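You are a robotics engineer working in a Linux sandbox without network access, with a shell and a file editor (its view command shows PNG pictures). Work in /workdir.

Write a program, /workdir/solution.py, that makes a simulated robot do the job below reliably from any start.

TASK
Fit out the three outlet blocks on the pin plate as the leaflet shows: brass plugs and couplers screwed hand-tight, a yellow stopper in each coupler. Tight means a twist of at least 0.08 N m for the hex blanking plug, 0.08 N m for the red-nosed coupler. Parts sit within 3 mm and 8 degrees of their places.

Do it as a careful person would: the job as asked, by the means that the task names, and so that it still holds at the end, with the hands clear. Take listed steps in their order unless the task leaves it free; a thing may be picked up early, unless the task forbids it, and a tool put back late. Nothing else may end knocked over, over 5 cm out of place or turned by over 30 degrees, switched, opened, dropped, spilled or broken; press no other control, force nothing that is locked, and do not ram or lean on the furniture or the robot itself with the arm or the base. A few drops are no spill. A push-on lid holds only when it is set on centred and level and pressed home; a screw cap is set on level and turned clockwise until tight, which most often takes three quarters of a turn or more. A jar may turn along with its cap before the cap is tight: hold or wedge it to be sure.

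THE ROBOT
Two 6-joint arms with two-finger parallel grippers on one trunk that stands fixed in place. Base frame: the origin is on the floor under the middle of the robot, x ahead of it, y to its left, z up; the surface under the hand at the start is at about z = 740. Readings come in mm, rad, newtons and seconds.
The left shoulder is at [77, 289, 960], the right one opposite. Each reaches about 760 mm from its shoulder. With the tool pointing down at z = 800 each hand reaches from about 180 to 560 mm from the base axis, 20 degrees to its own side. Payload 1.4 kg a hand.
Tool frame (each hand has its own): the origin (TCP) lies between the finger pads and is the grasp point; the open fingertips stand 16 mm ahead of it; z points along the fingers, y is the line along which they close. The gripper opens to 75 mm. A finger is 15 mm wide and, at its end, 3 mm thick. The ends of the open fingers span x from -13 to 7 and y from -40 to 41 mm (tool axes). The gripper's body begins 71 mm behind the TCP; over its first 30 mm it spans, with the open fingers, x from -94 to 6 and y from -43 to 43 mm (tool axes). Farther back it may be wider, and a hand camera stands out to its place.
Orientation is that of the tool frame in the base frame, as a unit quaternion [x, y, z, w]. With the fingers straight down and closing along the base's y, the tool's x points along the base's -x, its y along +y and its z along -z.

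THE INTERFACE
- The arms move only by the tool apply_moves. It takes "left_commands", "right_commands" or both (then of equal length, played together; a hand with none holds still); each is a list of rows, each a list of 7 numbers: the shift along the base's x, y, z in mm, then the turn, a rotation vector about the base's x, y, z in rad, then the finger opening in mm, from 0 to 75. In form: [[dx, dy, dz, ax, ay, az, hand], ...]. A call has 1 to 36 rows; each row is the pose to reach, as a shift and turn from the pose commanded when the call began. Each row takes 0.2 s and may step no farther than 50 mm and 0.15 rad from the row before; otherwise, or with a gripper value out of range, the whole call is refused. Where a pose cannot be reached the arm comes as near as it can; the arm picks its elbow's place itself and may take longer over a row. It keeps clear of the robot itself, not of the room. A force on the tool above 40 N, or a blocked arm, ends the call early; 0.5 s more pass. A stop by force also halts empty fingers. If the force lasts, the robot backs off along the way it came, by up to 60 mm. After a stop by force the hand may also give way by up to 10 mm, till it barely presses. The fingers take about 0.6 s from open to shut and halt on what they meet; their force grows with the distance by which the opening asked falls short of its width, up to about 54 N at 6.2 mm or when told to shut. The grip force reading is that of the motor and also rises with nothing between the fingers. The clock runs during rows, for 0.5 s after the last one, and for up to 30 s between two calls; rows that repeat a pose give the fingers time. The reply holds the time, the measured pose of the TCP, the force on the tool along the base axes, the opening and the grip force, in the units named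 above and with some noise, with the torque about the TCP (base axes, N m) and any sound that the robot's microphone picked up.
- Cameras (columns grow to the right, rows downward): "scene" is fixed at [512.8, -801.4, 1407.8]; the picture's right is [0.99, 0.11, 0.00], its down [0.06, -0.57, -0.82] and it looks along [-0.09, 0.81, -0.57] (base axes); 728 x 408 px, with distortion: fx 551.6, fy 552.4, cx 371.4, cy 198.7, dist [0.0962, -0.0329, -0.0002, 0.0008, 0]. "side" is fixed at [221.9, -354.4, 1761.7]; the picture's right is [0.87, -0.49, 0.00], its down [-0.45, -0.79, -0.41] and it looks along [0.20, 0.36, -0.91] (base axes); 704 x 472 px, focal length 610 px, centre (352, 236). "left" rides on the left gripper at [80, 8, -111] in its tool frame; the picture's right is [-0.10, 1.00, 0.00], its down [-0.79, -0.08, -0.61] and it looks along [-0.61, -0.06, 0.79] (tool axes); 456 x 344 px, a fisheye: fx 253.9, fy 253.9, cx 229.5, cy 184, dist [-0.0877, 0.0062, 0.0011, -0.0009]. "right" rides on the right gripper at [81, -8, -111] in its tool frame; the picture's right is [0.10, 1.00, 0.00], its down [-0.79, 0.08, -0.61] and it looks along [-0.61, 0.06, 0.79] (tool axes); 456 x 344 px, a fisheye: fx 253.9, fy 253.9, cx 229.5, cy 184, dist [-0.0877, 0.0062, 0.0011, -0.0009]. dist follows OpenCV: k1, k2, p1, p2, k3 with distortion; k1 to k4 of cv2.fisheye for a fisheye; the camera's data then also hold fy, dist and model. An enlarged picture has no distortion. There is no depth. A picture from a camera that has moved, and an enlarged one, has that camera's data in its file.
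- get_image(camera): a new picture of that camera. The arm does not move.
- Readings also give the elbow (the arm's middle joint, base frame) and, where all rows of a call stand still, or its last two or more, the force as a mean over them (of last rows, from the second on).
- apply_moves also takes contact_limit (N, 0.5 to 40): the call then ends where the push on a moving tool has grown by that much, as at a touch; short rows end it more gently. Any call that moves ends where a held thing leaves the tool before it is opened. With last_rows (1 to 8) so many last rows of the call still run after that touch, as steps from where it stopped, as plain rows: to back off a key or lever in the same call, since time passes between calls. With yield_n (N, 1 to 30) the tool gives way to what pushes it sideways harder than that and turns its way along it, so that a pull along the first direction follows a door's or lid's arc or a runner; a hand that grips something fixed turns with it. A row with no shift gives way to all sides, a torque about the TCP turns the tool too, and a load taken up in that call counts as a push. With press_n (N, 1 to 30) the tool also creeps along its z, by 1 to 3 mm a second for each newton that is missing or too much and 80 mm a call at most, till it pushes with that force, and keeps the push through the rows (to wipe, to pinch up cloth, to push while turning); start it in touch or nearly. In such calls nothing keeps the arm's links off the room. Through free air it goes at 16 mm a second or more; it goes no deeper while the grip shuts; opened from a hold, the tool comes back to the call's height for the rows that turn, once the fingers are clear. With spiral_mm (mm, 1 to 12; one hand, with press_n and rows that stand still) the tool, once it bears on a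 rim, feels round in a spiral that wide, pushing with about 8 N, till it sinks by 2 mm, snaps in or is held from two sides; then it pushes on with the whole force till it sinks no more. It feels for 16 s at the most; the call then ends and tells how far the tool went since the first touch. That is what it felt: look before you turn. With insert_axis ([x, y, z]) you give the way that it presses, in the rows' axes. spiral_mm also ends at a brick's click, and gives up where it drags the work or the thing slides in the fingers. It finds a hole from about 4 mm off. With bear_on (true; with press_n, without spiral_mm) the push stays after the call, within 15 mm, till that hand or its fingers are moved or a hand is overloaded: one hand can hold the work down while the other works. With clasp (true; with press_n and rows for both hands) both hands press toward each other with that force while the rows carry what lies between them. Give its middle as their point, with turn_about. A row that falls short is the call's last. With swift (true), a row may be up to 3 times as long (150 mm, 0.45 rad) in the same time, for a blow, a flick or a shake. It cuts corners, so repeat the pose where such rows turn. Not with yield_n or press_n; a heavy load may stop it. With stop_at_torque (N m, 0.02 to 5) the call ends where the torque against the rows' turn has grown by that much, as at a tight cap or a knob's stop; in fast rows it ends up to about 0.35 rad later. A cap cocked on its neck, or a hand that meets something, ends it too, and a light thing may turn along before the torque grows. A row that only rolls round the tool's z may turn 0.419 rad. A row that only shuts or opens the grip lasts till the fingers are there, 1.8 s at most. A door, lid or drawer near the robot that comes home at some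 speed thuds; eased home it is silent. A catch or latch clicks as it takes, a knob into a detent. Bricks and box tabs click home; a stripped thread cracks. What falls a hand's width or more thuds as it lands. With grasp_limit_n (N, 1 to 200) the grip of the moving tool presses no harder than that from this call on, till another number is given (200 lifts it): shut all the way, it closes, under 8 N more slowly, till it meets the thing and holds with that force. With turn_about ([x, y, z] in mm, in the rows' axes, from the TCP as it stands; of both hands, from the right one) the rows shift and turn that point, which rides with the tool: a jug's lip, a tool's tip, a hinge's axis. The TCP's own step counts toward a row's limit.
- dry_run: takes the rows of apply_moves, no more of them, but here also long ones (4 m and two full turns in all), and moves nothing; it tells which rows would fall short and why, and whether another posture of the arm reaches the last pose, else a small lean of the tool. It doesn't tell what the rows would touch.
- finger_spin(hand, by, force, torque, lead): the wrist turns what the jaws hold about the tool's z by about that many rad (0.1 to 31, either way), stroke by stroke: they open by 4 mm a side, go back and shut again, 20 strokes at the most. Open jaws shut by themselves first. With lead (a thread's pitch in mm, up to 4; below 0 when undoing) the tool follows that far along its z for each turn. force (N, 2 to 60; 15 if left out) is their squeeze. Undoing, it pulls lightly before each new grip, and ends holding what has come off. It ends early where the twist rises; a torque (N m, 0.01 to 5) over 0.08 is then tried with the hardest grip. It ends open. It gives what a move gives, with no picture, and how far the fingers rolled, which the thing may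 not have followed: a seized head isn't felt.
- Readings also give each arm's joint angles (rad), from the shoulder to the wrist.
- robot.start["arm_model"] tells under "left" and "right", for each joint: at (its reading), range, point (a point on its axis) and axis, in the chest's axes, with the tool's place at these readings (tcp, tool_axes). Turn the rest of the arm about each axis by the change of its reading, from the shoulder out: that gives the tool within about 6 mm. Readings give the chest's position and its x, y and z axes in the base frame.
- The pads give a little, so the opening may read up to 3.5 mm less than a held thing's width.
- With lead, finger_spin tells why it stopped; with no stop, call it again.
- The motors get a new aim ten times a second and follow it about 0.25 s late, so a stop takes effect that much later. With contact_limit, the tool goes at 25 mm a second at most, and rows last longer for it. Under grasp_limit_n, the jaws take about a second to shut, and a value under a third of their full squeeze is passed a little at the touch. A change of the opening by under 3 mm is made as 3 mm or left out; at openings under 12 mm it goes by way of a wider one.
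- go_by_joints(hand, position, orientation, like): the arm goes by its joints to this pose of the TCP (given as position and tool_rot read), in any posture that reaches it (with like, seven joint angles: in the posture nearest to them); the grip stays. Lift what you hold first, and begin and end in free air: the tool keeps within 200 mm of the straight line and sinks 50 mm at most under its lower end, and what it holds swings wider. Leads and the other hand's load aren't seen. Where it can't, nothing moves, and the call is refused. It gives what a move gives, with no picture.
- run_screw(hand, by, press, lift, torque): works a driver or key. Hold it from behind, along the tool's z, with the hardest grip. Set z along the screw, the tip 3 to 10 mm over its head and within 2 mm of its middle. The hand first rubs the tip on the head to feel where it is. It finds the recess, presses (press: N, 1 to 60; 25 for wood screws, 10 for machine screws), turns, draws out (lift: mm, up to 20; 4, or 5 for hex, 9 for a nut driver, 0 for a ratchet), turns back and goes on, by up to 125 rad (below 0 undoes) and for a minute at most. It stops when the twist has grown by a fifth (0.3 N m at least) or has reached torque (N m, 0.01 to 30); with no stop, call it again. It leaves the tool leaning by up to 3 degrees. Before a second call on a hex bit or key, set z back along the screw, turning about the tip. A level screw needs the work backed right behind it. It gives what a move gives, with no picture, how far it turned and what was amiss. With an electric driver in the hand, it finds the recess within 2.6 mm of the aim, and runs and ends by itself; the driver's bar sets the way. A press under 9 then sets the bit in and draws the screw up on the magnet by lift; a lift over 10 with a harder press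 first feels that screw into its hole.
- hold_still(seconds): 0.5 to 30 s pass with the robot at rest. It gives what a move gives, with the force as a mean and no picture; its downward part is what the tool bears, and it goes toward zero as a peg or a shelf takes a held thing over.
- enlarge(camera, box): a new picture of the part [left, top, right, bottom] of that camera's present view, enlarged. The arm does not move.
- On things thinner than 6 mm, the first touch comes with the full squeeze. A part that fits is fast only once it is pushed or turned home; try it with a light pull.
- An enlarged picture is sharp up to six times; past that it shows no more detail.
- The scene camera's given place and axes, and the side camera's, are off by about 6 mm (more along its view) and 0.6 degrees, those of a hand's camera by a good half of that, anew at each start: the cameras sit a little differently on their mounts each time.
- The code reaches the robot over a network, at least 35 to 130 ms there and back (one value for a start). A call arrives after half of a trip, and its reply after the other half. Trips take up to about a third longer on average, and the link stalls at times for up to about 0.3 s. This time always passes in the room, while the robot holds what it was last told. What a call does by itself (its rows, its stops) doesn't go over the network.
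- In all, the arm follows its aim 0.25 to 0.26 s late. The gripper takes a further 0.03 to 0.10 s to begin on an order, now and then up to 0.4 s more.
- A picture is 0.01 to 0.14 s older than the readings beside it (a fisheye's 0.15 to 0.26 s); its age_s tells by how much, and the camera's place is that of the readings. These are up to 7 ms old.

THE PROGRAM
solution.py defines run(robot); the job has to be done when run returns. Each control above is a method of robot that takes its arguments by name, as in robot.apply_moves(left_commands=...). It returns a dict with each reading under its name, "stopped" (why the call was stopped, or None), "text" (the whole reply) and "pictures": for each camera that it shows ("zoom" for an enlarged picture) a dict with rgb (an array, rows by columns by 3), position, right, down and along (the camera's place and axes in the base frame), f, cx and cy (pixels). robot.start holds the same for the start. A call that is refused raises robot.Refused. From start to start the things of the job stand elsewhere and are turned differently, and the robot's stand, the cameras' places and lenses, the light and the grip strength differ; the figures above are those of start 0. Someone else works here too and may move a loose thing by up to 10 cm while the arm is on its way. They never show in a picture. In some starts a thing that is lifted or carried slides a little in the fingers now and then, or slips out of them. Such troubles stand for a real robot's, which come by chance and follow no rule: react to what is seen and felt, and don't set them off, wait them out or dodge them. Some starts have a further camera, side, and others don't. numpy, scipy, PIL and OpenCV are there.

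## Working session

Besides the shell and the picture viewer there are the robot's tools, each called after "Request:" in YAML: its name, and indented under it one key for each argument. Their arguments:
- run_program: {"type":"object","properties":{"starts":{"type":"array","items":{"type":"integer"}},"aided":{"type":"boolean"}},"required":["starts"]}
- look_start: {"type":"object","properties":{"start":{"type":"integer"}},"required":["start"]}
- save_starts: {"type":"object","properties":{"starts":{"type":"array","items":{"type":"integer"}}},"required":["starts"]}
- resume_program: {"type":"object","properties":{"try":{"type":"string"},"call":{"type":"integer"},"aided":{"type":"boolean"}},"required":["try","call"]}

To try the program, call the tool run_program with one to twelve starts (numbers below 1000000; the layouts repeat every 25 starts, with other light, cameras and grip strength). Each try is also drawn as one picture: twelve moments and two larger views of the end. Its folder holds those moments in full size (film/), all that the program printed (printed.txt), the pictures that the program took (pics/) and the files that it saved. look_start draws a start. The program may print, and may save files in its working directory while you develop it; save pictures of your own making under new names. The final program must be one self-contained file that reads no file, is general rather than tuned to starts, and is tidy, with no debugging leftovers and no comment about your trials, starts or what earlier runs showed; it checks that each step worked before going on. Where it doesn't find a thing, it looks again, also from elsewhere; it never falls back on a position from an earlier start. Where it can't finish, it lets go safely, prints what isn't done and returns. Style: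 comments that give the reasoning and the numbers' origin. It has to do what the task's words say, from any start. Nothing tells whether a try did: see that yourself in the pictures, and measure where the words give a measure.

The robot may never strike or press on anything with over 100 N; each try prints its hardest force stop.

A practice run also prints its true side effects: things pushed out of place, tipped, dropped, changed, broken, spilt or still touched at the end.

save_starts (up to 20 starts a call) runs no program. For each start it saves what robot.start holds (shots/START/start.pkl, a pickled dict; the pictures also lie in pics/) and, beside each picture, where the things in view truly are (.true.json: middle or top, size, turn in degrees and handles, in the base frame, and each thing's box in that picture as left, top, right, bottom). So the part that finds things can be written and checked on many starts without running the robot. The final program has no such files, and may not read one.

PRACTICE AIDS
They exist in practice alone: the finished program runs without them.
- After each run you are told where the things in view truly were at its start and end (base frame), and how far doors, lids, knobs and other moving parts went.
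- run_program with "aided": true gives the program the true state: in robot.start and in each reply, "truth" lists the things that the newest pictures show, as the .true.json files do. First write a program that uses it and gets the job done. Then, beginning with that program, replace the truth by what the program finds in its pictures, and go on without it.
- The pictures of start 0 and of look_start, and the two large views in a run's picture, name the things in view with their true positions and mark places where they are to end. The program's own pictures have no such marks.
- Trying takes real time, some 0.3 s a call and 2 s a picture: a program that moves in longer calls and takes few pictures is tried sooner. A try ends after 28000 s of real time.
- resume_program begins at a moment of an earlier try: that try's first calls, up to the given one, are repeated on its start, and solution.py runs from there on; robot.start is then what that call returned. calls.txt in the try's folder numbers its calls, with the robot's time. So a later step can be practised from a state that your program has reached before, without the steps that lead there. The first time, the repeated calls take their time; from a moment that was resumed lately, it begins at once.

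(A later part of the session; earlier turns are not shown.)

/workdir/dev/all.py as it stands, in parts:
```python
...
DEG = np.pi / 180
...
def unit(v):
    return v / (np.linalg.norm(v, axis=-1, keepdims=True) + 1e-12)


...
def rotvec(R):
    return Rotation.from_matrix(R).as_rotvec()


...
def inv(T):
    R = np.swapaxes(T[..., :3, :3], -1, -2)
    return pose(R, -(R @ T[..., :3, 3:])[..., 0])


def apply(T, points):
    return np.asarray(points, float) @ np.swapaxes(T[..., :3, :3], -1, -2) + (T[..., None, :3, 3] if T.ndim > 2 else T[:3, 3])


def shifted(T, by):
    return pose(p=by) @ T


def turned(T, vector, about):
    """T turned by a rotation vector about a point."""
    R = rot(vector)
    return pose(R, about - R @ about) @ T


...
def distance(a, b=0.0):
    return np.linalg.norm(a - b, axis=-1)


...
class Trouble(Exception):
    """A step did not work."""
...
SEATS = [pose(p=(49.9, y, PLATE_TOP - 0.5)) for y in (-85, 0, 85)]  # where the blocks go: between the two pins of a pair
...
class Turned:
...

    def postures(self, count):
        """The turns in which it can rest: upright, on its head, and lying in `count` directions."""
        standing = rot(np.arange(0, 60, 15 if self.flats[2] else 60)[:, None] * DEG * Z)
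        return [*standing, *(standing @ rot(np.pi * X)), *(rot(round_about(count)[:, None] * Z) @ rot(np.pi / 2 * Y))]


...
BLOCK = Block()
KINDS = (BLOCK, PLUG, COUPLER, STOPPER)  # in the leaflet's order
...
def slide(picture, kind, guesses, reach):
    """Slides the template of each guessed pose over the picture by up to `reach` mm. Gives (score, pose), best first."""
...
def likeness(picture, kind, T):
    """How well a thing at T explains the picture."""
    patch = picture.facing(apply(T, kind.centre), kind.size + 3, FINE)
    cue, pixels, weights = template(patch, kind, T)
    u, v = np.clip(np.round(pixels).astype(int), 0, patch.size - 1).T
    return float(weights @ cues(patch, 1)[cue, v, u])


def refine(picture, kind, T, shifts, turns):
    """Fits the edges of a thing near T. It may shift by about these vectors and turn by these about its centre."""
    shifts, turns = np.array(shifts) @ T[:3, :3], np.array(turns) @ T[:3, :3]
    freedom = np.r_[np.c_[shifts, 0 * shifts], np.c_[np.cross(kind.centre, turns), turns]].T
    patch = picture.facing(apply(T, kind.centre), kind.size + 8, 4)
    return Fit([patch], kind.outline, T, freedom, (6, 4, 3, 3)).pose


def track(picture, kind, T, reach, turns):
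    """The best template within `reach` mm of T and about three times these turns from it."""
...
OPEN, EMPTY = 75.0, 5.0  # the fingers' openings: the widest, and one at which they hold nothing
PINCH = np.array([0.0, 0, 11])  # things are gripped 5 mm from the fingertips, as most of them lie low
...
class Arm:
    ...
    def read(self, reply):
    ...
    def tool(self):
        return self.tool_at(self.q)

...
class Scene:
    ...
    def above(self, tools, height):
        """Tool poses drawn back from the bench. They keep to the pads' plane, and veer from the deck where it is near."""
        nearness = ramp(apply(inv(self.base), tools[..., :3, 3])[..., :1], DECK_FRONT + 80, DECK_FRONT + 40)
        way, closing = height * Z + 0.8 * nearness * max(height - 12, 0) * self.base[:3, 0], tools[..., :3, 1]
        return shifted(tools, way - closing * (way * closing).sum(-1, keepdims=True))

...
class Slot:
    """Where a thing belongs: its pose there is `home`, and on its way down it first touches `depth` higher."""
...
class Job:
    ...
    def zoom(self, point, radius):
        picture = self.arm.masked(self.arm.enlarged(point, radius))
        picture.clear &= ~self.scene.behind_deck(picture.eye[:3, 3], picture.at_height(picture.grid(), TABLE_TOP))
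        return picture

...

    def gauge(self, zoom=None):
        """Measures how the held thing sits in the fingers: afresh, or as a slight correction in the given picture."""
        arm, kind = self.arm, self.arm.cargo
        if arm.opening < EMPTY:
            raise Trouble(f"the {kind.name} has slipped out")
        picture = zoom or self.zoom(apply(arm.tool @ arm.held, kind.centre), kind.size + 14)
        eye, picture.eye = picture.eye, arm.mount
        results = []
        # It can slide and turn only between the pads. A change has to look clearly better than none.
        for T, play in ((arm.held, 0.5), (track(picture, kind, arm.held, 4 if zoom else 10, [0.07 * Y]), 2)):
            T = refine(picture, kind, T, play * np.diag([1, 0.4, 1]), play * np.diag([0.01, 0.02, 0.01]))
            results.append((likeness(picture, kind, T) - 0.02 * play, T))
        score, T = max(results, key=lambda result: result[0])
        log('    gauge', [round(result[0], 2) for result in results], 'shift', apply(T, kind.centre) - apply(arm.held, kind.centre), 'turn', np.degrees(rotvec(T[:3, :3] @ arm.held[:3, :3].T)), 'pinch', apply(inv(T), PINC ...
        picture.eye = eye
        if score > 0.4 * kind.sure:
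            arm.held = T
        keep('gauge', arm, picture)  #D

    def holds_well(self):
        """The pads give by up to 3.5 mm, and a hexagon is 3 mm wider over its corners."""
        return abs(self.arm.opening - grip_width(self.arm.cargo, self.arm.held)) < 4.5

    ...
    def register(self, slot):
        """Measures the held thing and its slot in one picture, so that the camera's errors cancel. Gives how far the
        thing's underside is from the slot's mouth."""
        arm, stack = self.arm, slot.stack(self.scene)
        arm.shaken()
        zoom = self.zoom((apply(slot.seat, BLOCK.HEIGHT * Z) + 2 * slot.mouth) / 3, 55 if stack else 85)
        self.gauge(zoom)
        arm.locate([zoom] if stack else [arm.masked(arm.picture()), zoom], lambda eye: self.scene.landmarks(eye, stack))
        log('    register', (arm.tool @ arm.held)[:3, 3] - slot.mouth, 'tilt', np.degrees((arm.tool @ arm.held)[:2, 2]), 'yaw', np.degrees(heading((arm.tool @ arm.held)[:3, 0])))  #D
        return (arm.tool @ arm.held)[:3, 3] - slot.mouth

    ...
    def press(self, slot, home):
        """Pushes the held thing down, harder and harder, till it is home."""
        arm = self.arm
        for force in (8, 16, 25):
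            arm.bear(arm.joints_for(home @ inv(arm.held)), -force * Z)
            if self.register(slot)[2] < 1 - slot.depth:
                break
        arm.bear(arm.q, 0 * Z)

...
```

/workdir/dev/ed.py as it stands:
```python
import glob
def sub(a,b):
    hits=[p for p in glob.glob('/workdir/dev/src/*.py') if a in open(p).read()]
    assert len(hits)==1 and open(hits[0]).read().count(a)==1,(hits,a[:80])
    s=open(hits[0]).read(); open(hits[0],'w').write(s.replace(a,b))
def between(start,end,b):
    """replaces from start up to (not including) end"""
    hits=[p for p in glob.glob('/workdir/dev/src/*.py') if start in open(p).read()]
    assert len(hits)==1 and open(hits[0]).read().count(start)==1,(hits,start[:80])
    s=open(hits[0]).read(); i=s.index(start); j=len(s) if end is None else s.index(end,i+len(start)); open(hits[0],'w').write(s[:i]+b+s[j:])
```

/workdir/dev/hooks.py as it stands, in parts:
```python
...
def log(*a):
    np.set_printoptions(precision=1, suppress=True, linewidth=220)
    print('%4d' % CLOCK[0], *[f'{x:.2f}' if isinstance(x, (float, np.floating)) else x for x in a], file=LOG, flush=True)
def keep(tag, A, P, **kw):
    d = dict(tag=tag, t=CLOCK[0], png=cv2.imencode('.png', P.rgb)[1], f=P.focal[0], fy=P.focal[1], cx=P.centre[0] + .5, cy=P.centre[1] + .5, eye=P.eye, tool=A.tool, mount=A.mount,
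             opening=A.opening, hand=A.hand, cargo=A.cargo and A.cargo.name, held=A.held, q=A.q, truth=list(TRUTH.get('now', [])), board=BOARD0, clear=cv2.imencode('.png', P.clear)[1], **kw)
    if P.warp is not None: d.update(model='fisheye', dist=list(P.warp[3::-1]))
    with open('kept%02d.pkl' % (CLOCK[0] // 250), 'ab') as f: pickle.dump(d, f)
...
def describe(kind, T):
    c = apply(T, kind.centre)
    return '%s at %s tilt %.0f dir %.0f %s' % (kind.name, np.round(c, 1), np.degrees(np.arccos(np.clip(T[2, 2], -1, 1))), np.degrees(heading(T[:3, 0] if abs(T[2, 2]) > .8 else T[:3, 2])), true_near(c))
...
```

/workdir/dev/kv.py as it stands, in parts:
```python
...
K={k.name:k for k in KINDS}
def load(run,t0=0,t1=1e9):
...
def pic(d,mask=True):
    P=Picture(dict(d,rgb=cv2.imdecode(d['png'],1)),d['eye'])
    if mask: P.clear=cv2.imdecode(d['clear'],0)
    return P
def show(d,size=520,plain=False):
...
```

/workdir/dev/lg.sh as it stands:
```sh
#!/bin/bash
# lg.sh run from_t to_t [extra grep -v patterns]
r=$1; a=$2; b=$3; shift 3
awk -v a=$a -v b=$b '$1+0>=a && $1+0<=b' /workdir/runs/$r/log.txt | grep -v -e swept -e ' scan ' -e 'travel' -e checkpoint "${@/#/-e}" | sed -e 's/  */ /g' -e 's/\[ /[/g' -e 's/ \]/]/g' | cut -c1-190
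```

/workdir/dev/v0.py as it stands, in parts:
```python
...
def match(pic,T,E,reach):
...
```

```bash
cd /workdir && cat > dev/g4.py <<'E'
"""collects gauge sequences"""
__name__='x'; exec(open('/workdir/dev/kv.py').read()); import re
V=lambda s: np.array(s.split(),float)
seqs=[]
for p in sorted(glob.glob('/workdir/runs/030_*/log.txt')):
    run=p.split('/')[-2]; D=load(run,0,1200 if '56' in run else 1e9); G=[]
    for i,d in enumerate(D):
        if d['tag']=='gauge':
            d['best_tool']=D[i+1]['tool'] if i+1<len(D) and D[i+1]['tag']=='locate' and D[i+1]['t']==d['t'] else d['tool']
            d['located']=any(e['tag']=='locate' and e['t']==d['t'] and e['ok'] for e in D[i-1:i+2]); G.append(d)
    L=open(p).read().split('\n'); n=0; slot=None
    for i,l in enumerate(L):
        if '    shut ' in l: seqs.append([])
        if ' SLOT ' in l: slot=int(l.split()[2])
        m=re.match(r'\s*(\d+)\s+gauge \[(.*?), (.*?)\] shift \[(.*?)\] turn \[(.*?)\]',l)
        if not m or n>=len(G): continue
        d=G[n]; n+=1; assert int(d['t'])==int(m[1]); kind=K[d['cargo']]
        d['reg']=any('register' in x for x in L[i+1:i+4] if x[:4]==l[:4]); d['run']=run[-2:]; d['slot']=slot
        T=d['held']
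        if max(float(m[2]),float(m[3]))>0.4*kind.sure: T=shifted(turned(T,-V(m[5])*DEG,apply(T,kind.centre)),-V(m[4]))
        d['prior']=T; c=apply(d['best_tool']@d['held'],kind.centre)
        t=min(d['truth'],key=lambda t:distance(np.array(t['centre'])-d['board'],c)); d['true']=(np.array(t['centre'])-d['board'],t['tilt'],t['yaw']); del d['truth']
        seqs[-1].append(d)
seqs=[s for s in seqs if s]; print(len(seqs),sum(map(len,seqs))); pickle.dump(seqs,open('/tmp/seqs.pkl','wb'))
E
python3 dev/g4.py; ls -la /tmp/seqs.pkl
cat > dev/g5.py <<'E'
__name__='x'; exec(open('/workdir/dev/kv.py').read()); import time
seqs=pickle.load(open('/tmp/seqs.pkl','rb')); SL=[Slot(kind, seat) for kind in KINDS for seat in SEATS[::-1]]
def sunk(kind,depth):
    if kind is BLOCK or depth<0: return kind
    part=copy.copy(kind); part.mesh,part.skin=kind.mesh[:,kind.mesh[0,:,2]>depth],kind.skin[kind.skin[:,2]>depth]; return part
def old(d,P,kind,held): return d['held'],''
def none(d,P,kind,held): return held,''
def make(depth=.1,turn0=.004,pen=(0,.06,.14),turn1=.01,side=.5):
  def new(d,P,kind,held):
    if d['reg']:
        s=SL[d['slot']]; kind=sunk(kind,min(s.mouth[2]-(d['tool']@held)[2,3]+1,s.depth-.3))
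    sight=unit((apply(held,kind.centre)-P.eye[:3,3])*[1,0,1]); res=[]; reach=4 if d['reg'] else 10
    for T,play,tu,pe in ((held,side,turn0,pen[0]),(slide(P,kind,[held],reach)[0][1],1,turn0,pen[1]),(track(P,kind,held,reach,[0.07*Y]),2,turn1,pen[2])):
        T=refine(P,kind,T,[play*np.cross(Y,sight),.4*play*Y,depth*sight],np.diag([.5,1,.5])*tu)
        res.append((likeness(P,kind,T)-pe,T))
    sc,T=max(res,key=lambda r:r[0])
    return (T if sc>.3*kind.sure else held),str([round(r[0],2) for r in res])
  return new
def run(f,verbose=False):
    E={k.name:[] for k in KINDS}; t0=time.time()
    for s in seqs:
        held=s[0]['prior']; kind=K[s[0]['cargo']]
        for d in s[:7]:
            P=None
            if f not in (old,none): P=pic(d); P.eye=d['mount']
            held,txt=f(d,P,kind,held); T=d['best_tool']@held
            if not d['located']: continue
            e=apply(T,kind.centre)-d['true'][0]-[0,0,.7]; te=np.degrees(np.arccos(np.clip(T[2,2],-1,1)))-d['true'][1]
            if distance(e)>20: continue
            E[kind.name].append((distance(e),abs(te)))
            if verbose and (distance(e)>3.5 or abs(te)>4.5): print('   ',d['run'],int(d['t']),kind.name,d['reg'],e.round(1),'tilt err %.0f true %d'%(te,d['true'][1]),txt)
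    print(' | '.join('%s n%d pos %.1f/%.1f/%.1f tilt %.1f/%.1f/%.1f'%(k[:4],len(v),*np.percentile(v,[50,90,98],axis=0).T.ravel()) for k,v in E.items()),'%ds'%(time.time()-t0),flush=True)
for a in sys.argv[1:]: print(a); run(eval(a.rstrip('!')),a.endswith('!'))
E
(python3 dev/g5.py old none "make(turn0=.01,turn1=.03)" > /tmp/a.txt &  python3 dev/g5.py "make()!" > /tmp/b.txt; wait); cat /tmp/a.txt /tmp/b.txt
```

```text
136 582
-rw-r--r-- 1 agent agent 162940444 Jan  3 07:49 /tmp/seqs.pkl
old
bloc n121 pos 1.2/1.8/2.3 tilt 0.3/0.6/0.8 | plug n85 pos 1.1/1.7/2.7 tilt 0.4/0.8/1.1 | coup n105 pos 1.4/2.5/7.2 tilt 0.6/1.8/10.8 | stop n107 pos 1.2/2.5/3.8 tilt 0.6/1.9/8.3 0s
none
bloc n121 pos 1.3/2.2/4.8 tilt 0.4/0.9/4.1 | plug n85 pos 1.4/2.8/4.6 tilt 0.5/1.6/3.7 | coup n105 pos 1.1/2.4/2.8 tilt 0.5/1.4/3.5 | stop n107 pos 1.4/2.4/3.1 tilt 0.6/1.2/1.7 0s
make(turn0=.01,turn1=.03)
bloc n121 pos 1.2/2.0/4.5 tilt 0.3/0.7/1.6 | plug n85 pos 1.2/2.5/4.5 tilt 0.4/0.9/3.4 | coup n105 pos 1.2/2.1/3.5 tilt 0.6/1.4/3.3 | stop n107 pos 1.2/2.3/3.1 tilt 0.5/0.9/1.9 61s
make()!
    55 437 block False [-0.1  8.7 -1. ] tilt err 3 true 1 [0.6, 0.54, 0.48]
    60 1723 stopper True [-1.3 -0.3  0. ] tilt err 7 true 0 [0.38, 0.32, 0.37]
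    67 289 plug False [ 1.2 -3.   3.1] tilt err -0 true 1 [0.23, 0.42, 0.34]
    67 291 plug True [ 1.6 -3.7  2.8] tilt err 1 true 0 [0.4, 0.34, 0.26]
    67 296 plug True [ 1.6 -3.3  2.5] tilt err 1 true 0 [0.45, 0.39, 0.31]
    67 1018 coupler False [1.7 1.  0.5] tilt err 6 true 1 [0.33, 0.26, 0.14]
    67 1813 stopper True [-5.3 -1.1 -5. ] tilt err 7 true 0 [0.07, 0.22, 0.26]
    68 1240 coupler False [3.4 3.8 0. ] tilt err 2 true 10 [0.5, 0.44, 0.36]
    68 1453 coupler False [-1.8  1.2 -3.2] tilt err 5 true 76 [0.44, 0.38, 0.18]
    69 148 block False [-3.1  5.7  3.4] tilt err 2 true 0 [0.62, 0.61, 0.53]
    69 151 block True [-2.9  0.1  2.8] tilt err -0 true 1 [0.63, 0.6, 0.52]
    69 156 block True [-3.2 -0.3  2.3] tilt err 2 true 0 [0.6, 0.52, 0.43]
    69 160 block True [-3.2  0.1  2.7] tilt err 2 true 0 [0.61, 0.53, 0.44]
    69 162 block True [-3.3 -0.7  3.2] tilt err 2 true 0 [0.6, 0.53, 0.47]
    69 826 coupler False [-0.4  0.3 -3.5] tilt err -3 true 95 [0.48, 0.42, 0.28]
bloc n121 pos 1.2/2.0/4.5 tilt 0.3/1.0/3.9 | plug n85 pos 1.2/2.5/4.4 tilt 0.5/1.1/3.6 | coup n105 pos 1.2/2.2/3.5 tilt 0.6/1.5/3.1 | stop n107 pos 1.3/2.3/3.1 tilt 0.6/1.0/1.8 61s
```

```bash
cd /workdir && cat > /tmp/e.py <<'E'
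s=open('/workdir/dev/g5.py').read()
s=s.replace("def run(f,","""def make2(pen=(0,.05,.12),plays=(.5,2,2)):
  def new(d,P,kind,held):
    if d['reg']:
        s=SL[d['slot']]; kind=sunk(kind,min(s.mouth[2]-(d['tool']@held)[2,3]+1,s.depth-.3))
    centre=apply(held,kind.centre); sight=unit(centre-P.eye[:3,3]); res=[]; reach=4 if d['reg'] else 10; big=kind.size/BLOCK.size
    level=np.cross(d['tool'][2,:3],Y); W=np.eye(3)+10*np.outer(level,level)
    for T,play,pe in zip((held,slide(P,kind,[held],reach)[0][1],track(P,kind,held,reach,[0.07*Y])),plays,pen):
        T=shifted(T,-sight*(sight@W@(apply(T,kind.centre)-centre))/(sight@W@sight))
        T=refine(P,kind,T,play*np.array([np.cross(Y,sight),.4*Y,big**2*sight]),play*big*np.diag([.01,.02,.01]))
        res.append((likeness(P,kind,T)-pe,T))
    sc,T=max(res,key=lambda r:r[0])
    return (T if sc>.3*kind.sure else held),str([round(r[0],2) for r in res])
  return new
def run(f,""")
open('/workdir/dev/g5.py','w').write(s)
E
python3 /tmp/e.py; python3 dev/g5.py "make2()!" & dev/lg.sh 030_start67 1800 1830 locate; python3 dev/kv.py 030_start67 1808 1816 gauge; wait
```

```text
1802 gauge [0.35, 0.29] shift [-0. -0. 0.] turn [-0. 0.1 0.] pinch [0. 0.4 14.8] w 16.90 stopper at [68.6 -1.4 903.3] tilt 0 dir 105 | true stopper off [-1.4 0.6 1.3] yaw 3 tilt 2
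1805 gauge [0.33, 0.28] shift [0. -0. 0.1] turn [-0. 0.3 0.] pinch [0.1 0.4 14.9] w 16.90 stopper at [70.5 -0.6 855.] tilt 0 dir 105 | true stopper off [-1.5 0.4 2.] yaw 3 tilt 2
1805 register [-0.2 -1.8 13.7] tilt [0.3 -0.5] yaw 104.33
1809 gauge [0.3, 0.3] shift [-0. 0. 0.5] turn [0. 1.2 -0.] pinch [0. 0.7 15.3] w 16.90 stopper at [68.3 -1.1 835.4] tilt 2 dir 105 | true stopper off [-1.7 -0.1 1.4] yaw 4 tilt 2
1809 register [-1.5 -0.6 -6.2] tilt [1.7 0.7] yaw 105.22
1810 gauge [0.32, 0.31] shift [-0. 0.1 -0.1] turn [-0. -0.4 0.] pinch [-0. 0.7 15.3] w 16.80 stopper at [68.7 -0.5 834.2] tilt 0 dir 105 | true stopper off [-1.3 0.5 1.2] yaw 4 tilt 0
1810 register [-1.4 -0.4 -6.7] tilt [0.4 0.] yaw 105.20
1812 gauge [0.29, 0.27] shift [-0. -0. -0.] turn [0.1 0.1 -0.] pinch [-0. 0.7 15.2] w 16.80 stopper at [68. -0.6 833.5] tilt 1 dir 105 | true stopper off [-2. 0.4 0.5] yaw 4 tilt 0
1812 register [-1.3 -0.4 -6.7] tilt [0.3 0.1] yaw 105.20
1813 gauge [0.05, 0.28] shift [-3.4 0.1 0.6] turn [-0. -8.7 0.] pinch [-0.1 3.3 15.5] w 17.20 stopper at [69.3 -1. 829.8] tilt 8 dir 105 | true stopper off [-0.7 -1. -3.2] yaw 2 tilt 0
1813 register [3.2 1.2 -9.1] tilt [-7.9 -2.3] yaw 105.14
1822 inspect 0.71 [-0.4 0.7 -0.2] slant 0.65 stopper at [69.6 0.7 833.5] tilt 1 dir 110 | true stopper off [-0.4 0.7 0.5] yaw 2 tilt 0
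1822 SLOT 11 the stopper of the right outlet
1822 pick right cost 6.36 stopper at [-183.6 -91.8 749.7] tilt 89 dir 178 | true stopper off [-0.6 -0.8 0.7] yaw 87 tilt 90 yaw -2 lean -11 cant 0 pinch [0. 0. 13.6] axis [1. 0. 0.2]
1830 again [0.6, 0.6] stopper at [-186. -91.4 748.2] tilt 92 dir 177 | true stopper off [-3. -0.4 -0.8] yaw 87 tilt 90 moved [-2.4 0.4 -1.5]
1830 take cost 6.74 yaw -3 lean -13 cant 0 pinch [0. -0. 13.4] axis [1. 0. 0.3]
4 [('gauge', 1809), ('gauge', 1810), ('gauge', 1812), ('gauge', 1813)]
make2()!
    55 437 block False [-0.3  8.1 -0.9] tilt err -1 true 1 [0.76, 0.71, 0.64]
    60 1214 coupler False [ 2.6 -4.2 -0.1] tilt err -2 true 2 [0.48, 0.48, 0.4]
    67 289 plug False [ 1.  -2.4  2.5] tilt err 1 true 1 [0.24, 0.43, 0.36]
    67 291 plug True [ 1.3 -3.   2.2] tilt err 1 true 0 [0.4, 0.34, 0.25]
    67 296 plug True [ 1.3 -2.5  2.1] tilt err 1 true 0 [0.43, 0.39, 0.32]
    67 1018 coupler False [1.7 1.  0.4] tilt err 6 true 1 [0.32, 0.3, 0.22]
    67 1813 stopper True [-2.3 -0.2 -7.6] tilt err 8 true 0 [0.06, 0.24, 0.31]
    68 1240 coupler False [ 4.1  3.2 -0.2] tilt err -0 true 10 [0.47, 0.44, 0.38]
    68 1453 coupler False [ 0.3 -0.2 -3.6] tilt err 5 true 76 [0.44, 0.37, 0.29]
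    69 148 block False [ 0.   5.7 -0.4] tilt err 0 true 0 [0.8, 0.75, 0.68]
    69 826 coupler False [-0.4  0.3 -3.5] tilt err -3 true 95 [0.39, 0.42, 0.29]
bloc n121 pos 1.2/1.8/2.3 tilt 0.4/0.7/0.8 | plug n85 pos 1.2/2.4/3.5 tilt 0.6/1.1/3.2 | coup n105 pos 1.2/2.2/3.6 tilt 0.5/1.4/3.2 | stop n107 pos 1.2/2.4/3.1 tilt 0.6/1.0/1.6 57s
```

View /tmp/kv.png

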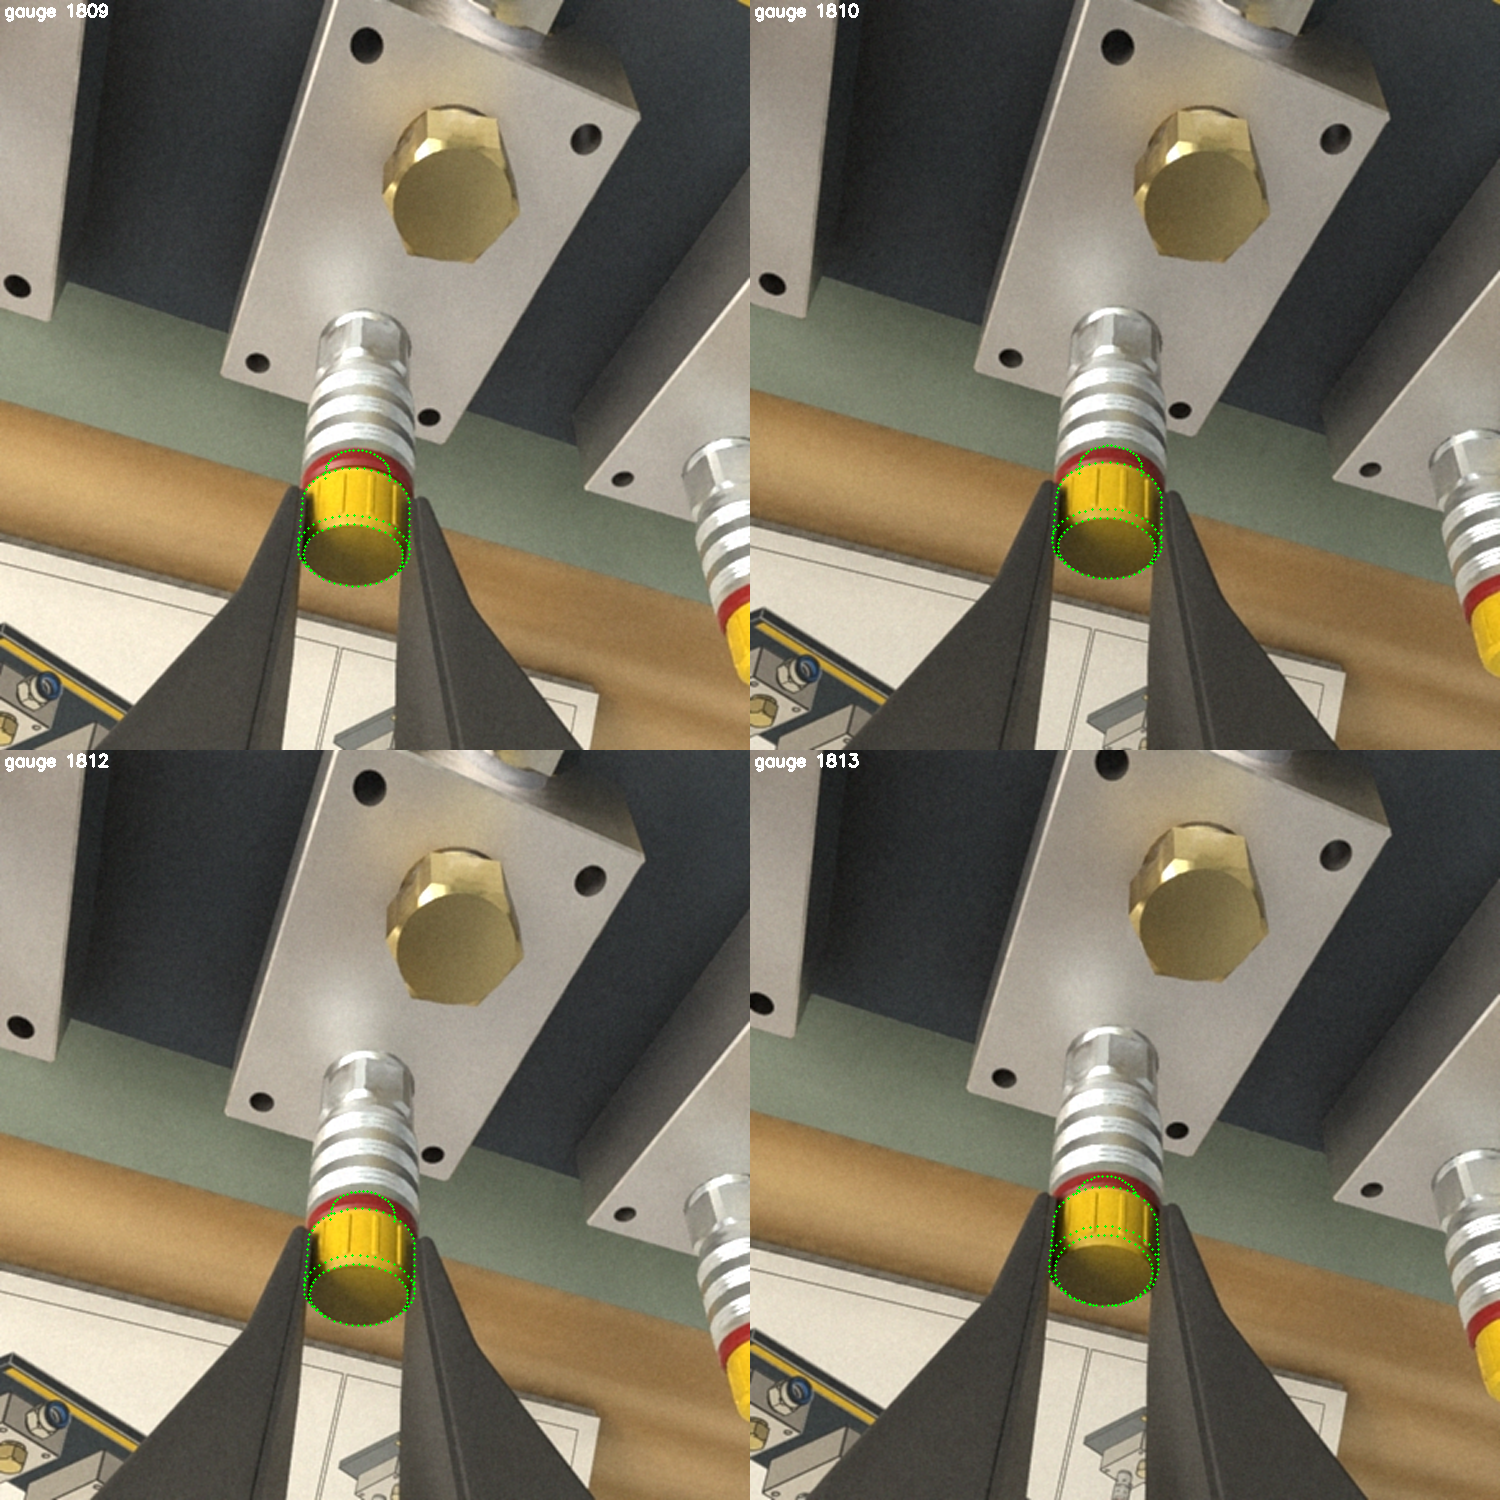

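```bash
cd /workdir && cat > /tmp/e.py <<'E'
exec(open('/workdir/dev/ed.py').read())
between("    def gauge(self, zoom=None):","    def holds_well",'''    def gauge(self, zoom=None, sunk=-1):
        """Measures how the held thing sits in the fingers: afresh, or as a slight correction in the given picture,
        where it is `sunk` so deep into a hole."""
        arm, kind = self.arm, self.arm.cargo.above(sunk)
        if arm.opening < EMPTY:
            raise Trouble(f"the {kind.name} has slipped out")
        centre, reach = apply(arm.held, kind.centre), 4 if zoom else 10
        picture = zoom or self.zoom(apply(arm.tool, centre), kind.size + 14)
        eye, picture.eye = picture.eye, arm.mount
        sight, level, bulk = unit(centre - arm.mount[:3, 3]), np.cross(arm.tool[2, :3], Y), kind.size / BLOCK.size
        unlikely = sight + 10 * level * (level @ sight)
        results = []
        # It may have slid, most likely up or down, or also turned between the pads; either has to look clearly better
        # than no change. The smaller it is, the less its distance and its tilt show.
        for T, play, handicap in ((arm.held, 0.5, 0), (slide(picture, kind, [arm.held], reach)[0][1], 2, 0.05),
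                                  (track(picture, kind, arm.held, reach, [0.07 * Y]), 2, 0.12)):
            T = shifted(T, -sight * (unlikely @ (apply(T, kind.centre) - centre)) / (unlikely @ sight))
            T = refine(picture, kind, T, play * np.array([np.cross(Y, sight), 0.4 * Y, bulk ** 1.5 * sight]),
                       play * bulk * np.diag([0.01, 0.02, 0.01]))
            results.append((likeness(picture, kind, T) - handicap, T))
        score, T = max(results, key=lambda result: result[0])
        log('    gauge', [round(result[0], 2) for result in results], 'shift', apply(T, kind.centre) - apply(arm.held, kind.centre), 'turn', np.degrees(rotvec(T[:3, :3] @ arm.held[:3, :3].T)), 'pinch', apply(inv(T), PINCH), 'w', arm.opening, describe(kind, arm.tool @ T))  #D
        picture.eye = eye
        if score > 0.3 * kind.sure:
            arm.held = T
        keep('gauge', arm, picture)  #D

''')
sub("        self.gauge(zoom)\n","        self.gauge(zoom, min(slot.mouth[2] + 1 - (arm.tool @ arm.held)[2, 3], slot.depth - 0.3))\n")
sub('''    def postures(self, count):
        """The turns''','''    def above(self, height):
        """The same part as it shows when all up to a height is hidden."""
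        part = copy.copy(self)
        part.mesh, part.skin = self.mesh[:, self.mesh[0, :, 2] > height], self.skin[self.skin[:, 2] > height]
        return part

    def postures(self, count):
        """The turns''')
sub('''    def postures(self, count):
        return list(''','''    def above(self, _):
        return self

    def postures(self, count):
        return list(''')
sub("for force in (8, 16, 25):","for force in (8, 14, 20):")
sub("< 1 - slot.depth:","< 1.5 - slot.depth:")
E
python3 /tmp/e.py; dev/lg.sh 030_start67 865 935 locate register gauge| cut -c1-170; echo;  dev/lg.sh 030_start68 765 815 locate view; echo; dev/lg.sh 030_start69 1685 1730 locate view
```

```text
 874 stroke 8 True [0. 120.] height 0.51 [1.3 -1. 1.2] w 18.20 T [-0.1 -0.6 1.7] lag [-0.2 1.3 0.2 0.4 0. 1.3]
 884 !! stopped in row 3 (right hand): the torque grew by the amount asked; the commanded pose is now the measured one []
 884 stroke 9 False [0. 3.4] height 0.50 [0.9 0.9 2.2] w 18.50 T [0.1 0. 0.3] lag [0. 0. 0. 0. 0. 0.]
 890 !! stopped in row 2 (right hand): the torque grew by the amount asked; the commanded pose is now the measured one []
 890 stroke 10 False [3.4 3.7] height 0.50 [1.6 0.2 0.1] w 18.50 T [0.4 0.1 0.7] lag [0. 0. 0. 0. 0. 0.]
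 898 inspect 0.28 [0.2 0. 2.4] slant 0.72 plug at [30. -85. 795.4] tilt 1 dir -166 | true plug off [-1. 0. 3.4] yaw 14 tilt 0
 898 TROUBLE it stands proud
 900 inspect 0.28 [0.1 0. 2.4] slant 0.73 plug at [29.9 -85. 795.4] tilt 1 dir -166 | true plug off [-1.1 0. 3.4] yaw 14 tilt 0
 900 retake right yaw 44 lean 10 cant 0
 914 at grasp [0.1 0.3 1.7]
 916 shut [-1.9 -0.1 -0.8] w 18.20
 917 !! stopped in row 3 (right hand): the torque grew by the amount asked; the commanded pose is now the measured one []
 917 stroke 0 False [0.6 2.2] height 2.35 [0. -1.9 2.5] w 18.30 T [-0.2 -0.2 0.6] lag [0. 0. 0. 0. 0. 0.]
 923 !! stopped in row 2 (right hand): the torque grew by the amount asked; the commanded pose is now the measured one []
 923 stroke 1 False [2.2 2.8] height 2.34 [0.9 -0.3 1.8] w 18.30 T [0. -0.2 -0.1] lag [0. 0. 0. 0. 0. 0.]
 931 inspect 0.38 [-0.1 0.1 0.3] slant 0.67 plug at [29.7 -84.9 793.3] tilt 1 dir 134 | true plug off [-1.3 0.1 1.3] yaw 14 tilt 0
 931 SLOT 6 the coupler of the left outlet
 931 pick right cost 7.12 coupler at [123.5 -110.8 764.5] tilt 89 dir 144 | true coupler off [-5.5 -4.8 3.5] yaw -127 tilt 89 yaw -36 lean 14 cant 0 pinch [0. 0. 12.1] ax

 766 again [0.32, 0.32] plug at [20.1 -235.9 768.9] tilt 0 dir 15 | true plug off [0.1 0.1 -0.1] yaw 135 tilt 0 moved [0.4 5. -0.1]
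 766 take cost 0.36 yaw 45 lean 20 cant 0 pinch [0. 0. 17.8] axis [-0.3 0. -0.9]
 768 again [0.27] plug at [20. -236.1 767.5] tilt 1 dir 14 | true plug off [-0. -0.1 -1.5] yaw 135 tilt 0 moved [-0.1 -0.2 -1.5]
 771 at grasp [-0.8 1. 0.5]
 773 shut [-0.9 1.3 0.5] w 18.00
 776 gauge [0.08, 0.3] shift [1.2 1.2 2.6] turn [0.2 2.5 0.] pinch [-1.2 1.2 20.9] w 17.70 plug at [17.6 -238.1 833.6] tilt 3 dir 135 | true plug off [-1.4 -2.1 0.6] yaw 135 tilt 4
 776 release cost 2.92 fit 0.10
 776 fit the plug of the right outlet right yaw 90 lean 22 cant 0
 780 gauge [0.32, 0.31] shift [0.1 0.1 -0.1] turn [-0.2 0.2 -0.] pinch [-1.2 1.1 20.8] w 17.70 plug at [30.4 -82.6 865.7] tilt 1 dir -180 | true plug off [0.4 0.4 0.7] yaw 180 tilt 1
 783 gauge [0.32, 0.3] shift [-0.1 0. 0.1] turn [-0.1 0.3 0.1] pinch [-1.2 1.3 20.9] w 17.70 plug at [29.4 -82.8 812.3] tilt 0 dir -180 | true plug off [-0.6 0.2 0.3] yaw -180 tilt 0
 783 register [-0.2 1.8 12.3] tilt [-0.1 1.] yaw 179.56
 787 gauge [0.31, 0.28] shift [0.1 0. -0.3] turn [-0. 0. 0.1] pinch [-1.2 1.1 20.7] w 17.70 plug at [28.8 -86.5 796.8] tilt 0 dir -180 | true plug off [-0.2 -0.5 -0.2] yaw -179 tilt 0
 787 register [-0.2 -0.8 -2.6] tilt [-0. 0.5] yaw -179.22
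 792 stroke 0 True [0. 120.] height 4.06 [-3.3 2.1 0.5] w 17.70 T [-0.1 -0.3 0.3] lag [0.4 1.5 0. 0.9 0.1 0.3]
 801 TROUBLE the fingers have no proper hold of the plug
 809 inspect 0.41 [0. 0. 3.4] slant 0.74 plug at [29.8 -85. 796.4] tilt 0 dir 61 | true plug off [-0.2 1. 0.4] yaw 61 tilt 0
 809 retake right yaw 31 lean 20 cant 0

1685 inspect 0.53 [0.1 -0.2 0.2] slant 0.68 coupler at [70.1 -85.2 807.3] tilt 1 dir 142 | true coupler off [0.1 -0.2 0.3] yaw -160 tilt 0
1685 SLOT 9 the stopper of the left outlet
1685 pick left cost 225.30 stopper at [-12.4 -60.6 771.5] tilt 85 dir -180 | true plug off [-42.4 24.4 -21.5] yaw -85 tilt 0 yaw 3 lean 29 cant -30 pinch [0. -0. 15.4] axis [0.8 0. -0.6]
1685 TROUBLE a stopper seems to leave no room for the fingers
1699 search over, missing []
1699 pick left cost 0.74 stopper at [-136. -75.2 762.1] tilt 1 dir -5 | true stopper off [-0. 0.8 1.1] yaw -149 tilt 0 yaw -5 lean -0 cant -0 pinch [0. 0. 16.5] axis [0. 0. -1.]
1717 again [0.63, 0.63] stopper at [-136.2 -76.7 760.6] tilt 1 dir 14 | true stopper off [-0.2 -0.7 -0.4] yaw -149 tilt 0 moved [-0.2 -1.4 -1.5]
1717 take cost 0.74 yaw -1 lean 0 cant -0 pinch [0. 0. 16.5] axis [0. 0. -1.]
1717 TRUE NEW PLACE stopper [-84. -98. 761.] tilt 0
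1723 at grasp [-0.5 -1. 0.3]
1726 shut [-0.7 -0.9 -0.5] w 0.00
1726 TROUBLE the fingers have no proper hold of the stopper
```

```bash
cd /workdir && dev/lg.sh 030_start68 1484 1566 locate slide | cut -c1-200 | sed -e 's/shift.*pinch/pinch/' -e 's/coupler at.*true//'; echo;  dev/lg.sh 030_start74 1010 1068 locate | sed -e 's/shift.*pinch/pinch/' -e 's/coupler at.*true//' | head -50; grep -h "scan .*stopper" runs/030*/log.txt | grep -v "true stopper" | awk '$3>0.33' | cut -c1-100
```

```text
1486 gauge [0.3, 0.41] pinch [-1. -2.1 35.6] w 18.60  coupler off [-0.1 0.2 4.4] yaw 61 tilt 90
1486 release cost 6.44 fit inf
1496 bolder 201 0.47
1496 gauge [0.38, 0.44] pinch [-1.1 -3.4 34.7] w 18.60  coupler off [-0.6 -2. 0.6] yaw 114 tilt 1
1496 put  coupler off [0. -11. -73.4] yaw 114 tilt 1 yaw 60 lean 66 cant -0
1502 down [-3. -0.8 -3.8] [-0.3 0.5 0.9]
1509 again [0.59, 0.18]  coupler off [-0.1 1.1 -0.] yaw 114 tilt 0 moved [1.1 2.8 -0.1]
1509 pick right cost 2.06  coupler off [-0.1 1.1 -0.] yaw 114 tilt 0 yaw 61 lean 30 cant -0 pinch [0. -0. 35.7] axis [-0.5 0. -0.9]
1516 again [0.62, 0.64]  coupler off [0.1 1.6 -1.3] yaw 114 tilt 0 moved [0.2 0.5 -1.3]
1516 take cost 2.06 yaw 62 lean 30 cant -0 pinch [0. -0. 35.7] axis [-0.5 0. -0.9]
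1519 again [0.6]  coupler off [-0.1 1. -0.] yaw 114 tilt 0 moved [-0.2 -0.6 1.3]
1522 at grasp [0.1 0.4 1.2]
1523 shut [-0.5 0.3 1.1] w 19.10
1526 gauge [0.53, 0.49] pinch [-0.6 -0. 35.9] w 19.10  coupler off [0.8 -0.8 2.1] yaw 114 tilt 1
1526 release cost 4.67 fit 1.83
1526 fit the coupler of the right outlet right yaw 90 lean 31 cant 0
1529 gauge [0.43, 0.4] pinch [-0.9 -0.4 35.6] w 19.10  coupler off [-1.1 0.9 0.2] yaw 141 tilt 1
1532 gauge [0.41, 0.37] pinch [-1. -0.6 35.5] w 18.80  coupler off [-0.7 0.4 1.] yaw 142 tilt 1
1532 register [0.7 -0.9 13.3] tilt [-0.7 0.7] yaw -179.80
1536 gauge [0.44, 0.42] pinch [-1.2 -0.6 35.6] w 18.80  coupler off [-0.1 -1.8 0.7] yaw 142 tilt 1
1536 register [-0.6 1.2 0.7] tilt [-0.4 0.4] yaw -179.81
1541 gauge [0.45, 0.4] pinch [-1.3 -0.5 35.6] w 18.80  coupler off [0.1 -1.6 0.6] yaw 141 tilt 1
1541 register [-0.4 1. 0.6] tilt [-0.5 0.2] yaw 179.77
1547 gauge [0.45, 0.35] pinch [-1.3 -0.3 35.7] w 18.80  coupler off [-0.2 -0.8 0.9] yaw 141 tilt 1
1547 register [-0.2 0.8 0.4] tilt [-0.2 0.2] yaw 179.89
1553 gauge [0.44, 0.36] pinch [-1.3 -0.4 35.6] w 18.80  coupler off [-1.5 0.4 0.7] yaw 141 tilt 2
1553 register [-0.1 0.5 0.4] tilt [-0.3 0.] yaw 179.68
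1557 gauge [0.44, 0.42] pinch [-1.3 -0.2 35.7] w 18.80  coupler off [-0.7 -0.6 0.8] yaw 141 tilt 2
1557 register [-0.1 0.3 0.3] tilt [-0.2 0.1] yaw 179.81
1561 gauge [0.45, 0.42] pinch [-1.3 -0.3 35.7] w 18.80  coupler off [-1. 0.3 1.] yaw 141 tilt 2
1561 register [-0.2 0.1 0.4] tilt [0.1 0.1] yaw 179.54
1564 TROUBLE the coupler of the right outlet did not go in

1019 again [0.63, 0.65]  coupler off [1.3 -0.1 -0.5] yaw -36 tilt 0 moved [0.1 -1.2 1.3]
1019 take cost 0.88 yaw 9 lean 5 cant -0 pinch [-0. 0. 36.] axis [-0.1 0. -1.]
1023 again [0.68]  coupler off [1.1 -0.3 0.] yaw -36 tilt 0 moved [-0.2 -0.2 0.5]
1025 at grasp [0.1 -1. -0.3]
1027 shut [0.2 -0.5 -0.2] w 18.30
1030 gauge [0.62, 0.59] pinch [-0. -0.1 34.8] w 18.30  coupler off [0.6 0.2 2.2] yaw -35 tilt 0
1030 release cost 3.38 fit 0.98
1030 fit the coupler of the middle outlet right yaw 60 lean 6 cant -0
1034 gauge [0.68, 0.66] pinch [-0.1 -0.1 34.9] w 18.30  coupler off [0.1 0.1 0.5] yaw 16 tilt 1
1038 gauge [0.55, 0.52] pinch [-0.1 -0.2 34.9] w 18.30  coupler off [-0.3 0.4 0.3] yaw 16 tilt 1
1038 register [-0.6 1.6 16.8] tilt [-0.1 0.3] yaw 151.31
1042 gauge [0.62, 0.59] pinch [-0.1 -0. 35.] w 18.30  coupler off [0.2 -1.1 2.4] yaw 15 tilt 1
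1042 register [-0.3 1.6 1.8] tilt [-0.1 -0.1] yaw 150.40
1044 slide 1 [0.8 0.6 1.5]
1045 slide 1.50 [1. 0. 1.5]
1046 slide 2 [0.4 -3.1 -0.7]
1048 gauge [0.59, 0.56] pinch [-0.1 -0.1 35.8] w 17.90  coupler off [0.7 0.9 2.] yaw 24 tilt 1
1048 register [0. -0. -1.9] tilt [-0.6 -0.2] yaw 149.66
1049 slide 1 [-1.5 1.7 -1.9]
1051 gauge [0.6, 0.58] pinch [-0.1 -0.1 35.8] w 17.90  coupler off [-0.9 2.1 1.7] yaw 24 tilt 1
1051 register [0.1 -0. -1.9] tilt [-0.4 0.1] yaw 149.66
1052 slide 1 [-0.9 0.4 -2.2]
1054 gauge [0.61, 0.58] pinch [-0.2 -0. 35.9] w 17.90  coupler off [0.3 0.9 1.5] yaw 25 tilt 1
1054 register [-0.1 0.1 -1.9] tilt [-0.2 0.1] yaw 149.70
1055 slide 1 [1.3 -1.3 -1.9]
1057 gauge [0.61, 0.58] pinch [-0.2 -0.1 35.8] w 17.90  coupler off [0.3 0.5 1.7] yaw 25 tilt 1
1057 register [-0.3 0.1 -1.8] tilt [-0.1 -0.1] yaw 150.03
1058 slide 1 [0.6 -0.9 -2.1]
1060 gauge [0.61, 0.58] pinch [-0.2 -0.2 35.7] w 17.90  coupler off [0.1 1. 1.6] yaw 25 tilt 1
1060 register [-0.3 0. -1.7] tilt [-0.2 -0.1] yaw 150.06
1062 slide 1 [0.8 -0.6 -1.4]
1063 slide 1.50 [1.1 -0.8 -1.8]
1064 slide 2 [1.4 -1. -1.8]
1066 slide 2.60 [2. -0.7 -1.6]
1067 TROUBLE the coupler of the middle outlet did not go in
  32     scan 0.36 stopper at [-12.7 111.8 773.8] tilt 85 dir 0 | true block off [117.3 -31.2   8.8]
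  80     scan 0.37 stopper at [-12.8 115.9 773.1] tilt 86 dir 1 | true block off [-85.8 -84.1   8.1]
 321     scan 0.39 stopper at [  -3.7 -120.6  767.1] tilt 93 dir -180 | true plug off [-3.7 54.4  4.
 366     scan 0.34 stopper at [  -9.8 -124.5  770.5] tilt 89 dir 0 | true plug off [-9.8 50.5  7.5] 
 407     scan 0.42 stopper at [  -3.7 -117.9  764.5] tilt 94 dir 180 | true plug off [-3.7 57.1  1.5
  53     scan 0.37 stopper at [ -3.5 120.4 772.6] tilt 89 dir -180 | true block off [-76.5 -79.6   7
  35     scan 0.38 stopper at [-11.3  81.1 772. ] tilt 79 dir 180 | true block off [ -84.3 -118.9   
  26     scan 0.34 stopper at [-11.4 117.4 772.2] tilt 82 dir -180 | true block off [-84.4 -82.6   7
  26     scan 0.34 stopper at [-11.5  79.7 771.9] tilt 82 dir -180 | true block off [ -84.5 -120.3  
  51     scan 0.39 stopper at [ -3.2  16.5 772.2] tilt 89 dir -180 | true plug off [120.8  33.5   9.
  30     scan 0.39 stopper at [ -4.7 116.1 773.2] tilt 96 dir -180 | true block off [-77.7 -83.9   8
  94     scan 0.42 stopper at [ -3.8 114.1 772.2] tilt 89 dir -180 | true block off [-76.8 -85.9   7
1999     scan 0.34 stopper at [-11.2 127.1 773.9] tilt 92 dir -0 | true plug off [-41.2  43.1 -18.1]
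2024     scan 0.40 stopper at [  -3.2 -126.1  771.6] tilt 90 dir -180 | true plug off [-33.2 -40.1 -
2079     scan 0.36 stopper at [-10.8 125.  774.1] tilt 93 dir 0 | true plug off [-40.8  41.  -17.9] 
2227     scan 0.38 stopper at [  -2.1 -107.1  774.9] tilt 81 dir 0 | true plug off [-32.1 -21.1 -18.
2307     scan 0.36 stopper at [  -2.2 -106.4  774.4] tilt 81 dir 0 | true plug off [-32.2 -20.4 -18.
2510     scan 0.35 stopper at [  -2.9 -107.4  776.1] tilt 84 dir -1 | true plug off [-32.9 -21.4 -16
2648     scan 0.38 stopper at [-12.6 120.5 772.6] tilt 86 dir -0 | true plug off [-42.6  36.5 -19.4]
2755     scan 0.40 stopper at [  -2.4 -117.8  775.6] tilt 81 dir -0 | true plug off [-32.4 -31.8 -17
2798     scan 0.35 stopper at [  -2.2 -109.6  774.5] tilt 81 dir 0 | true plug off [-32.2 -23.6 -18.
  30     scan 0.35 stopper at [-11.4  12.3 772. ] tilt 81 dir 180 | true block off [117.6  -1.7   7.
  27     scan 0.36 stopper at [ -3.6 117.5 772.8] tilt 91 dir 180 | true block off [-76.6 -82.5   7.
```

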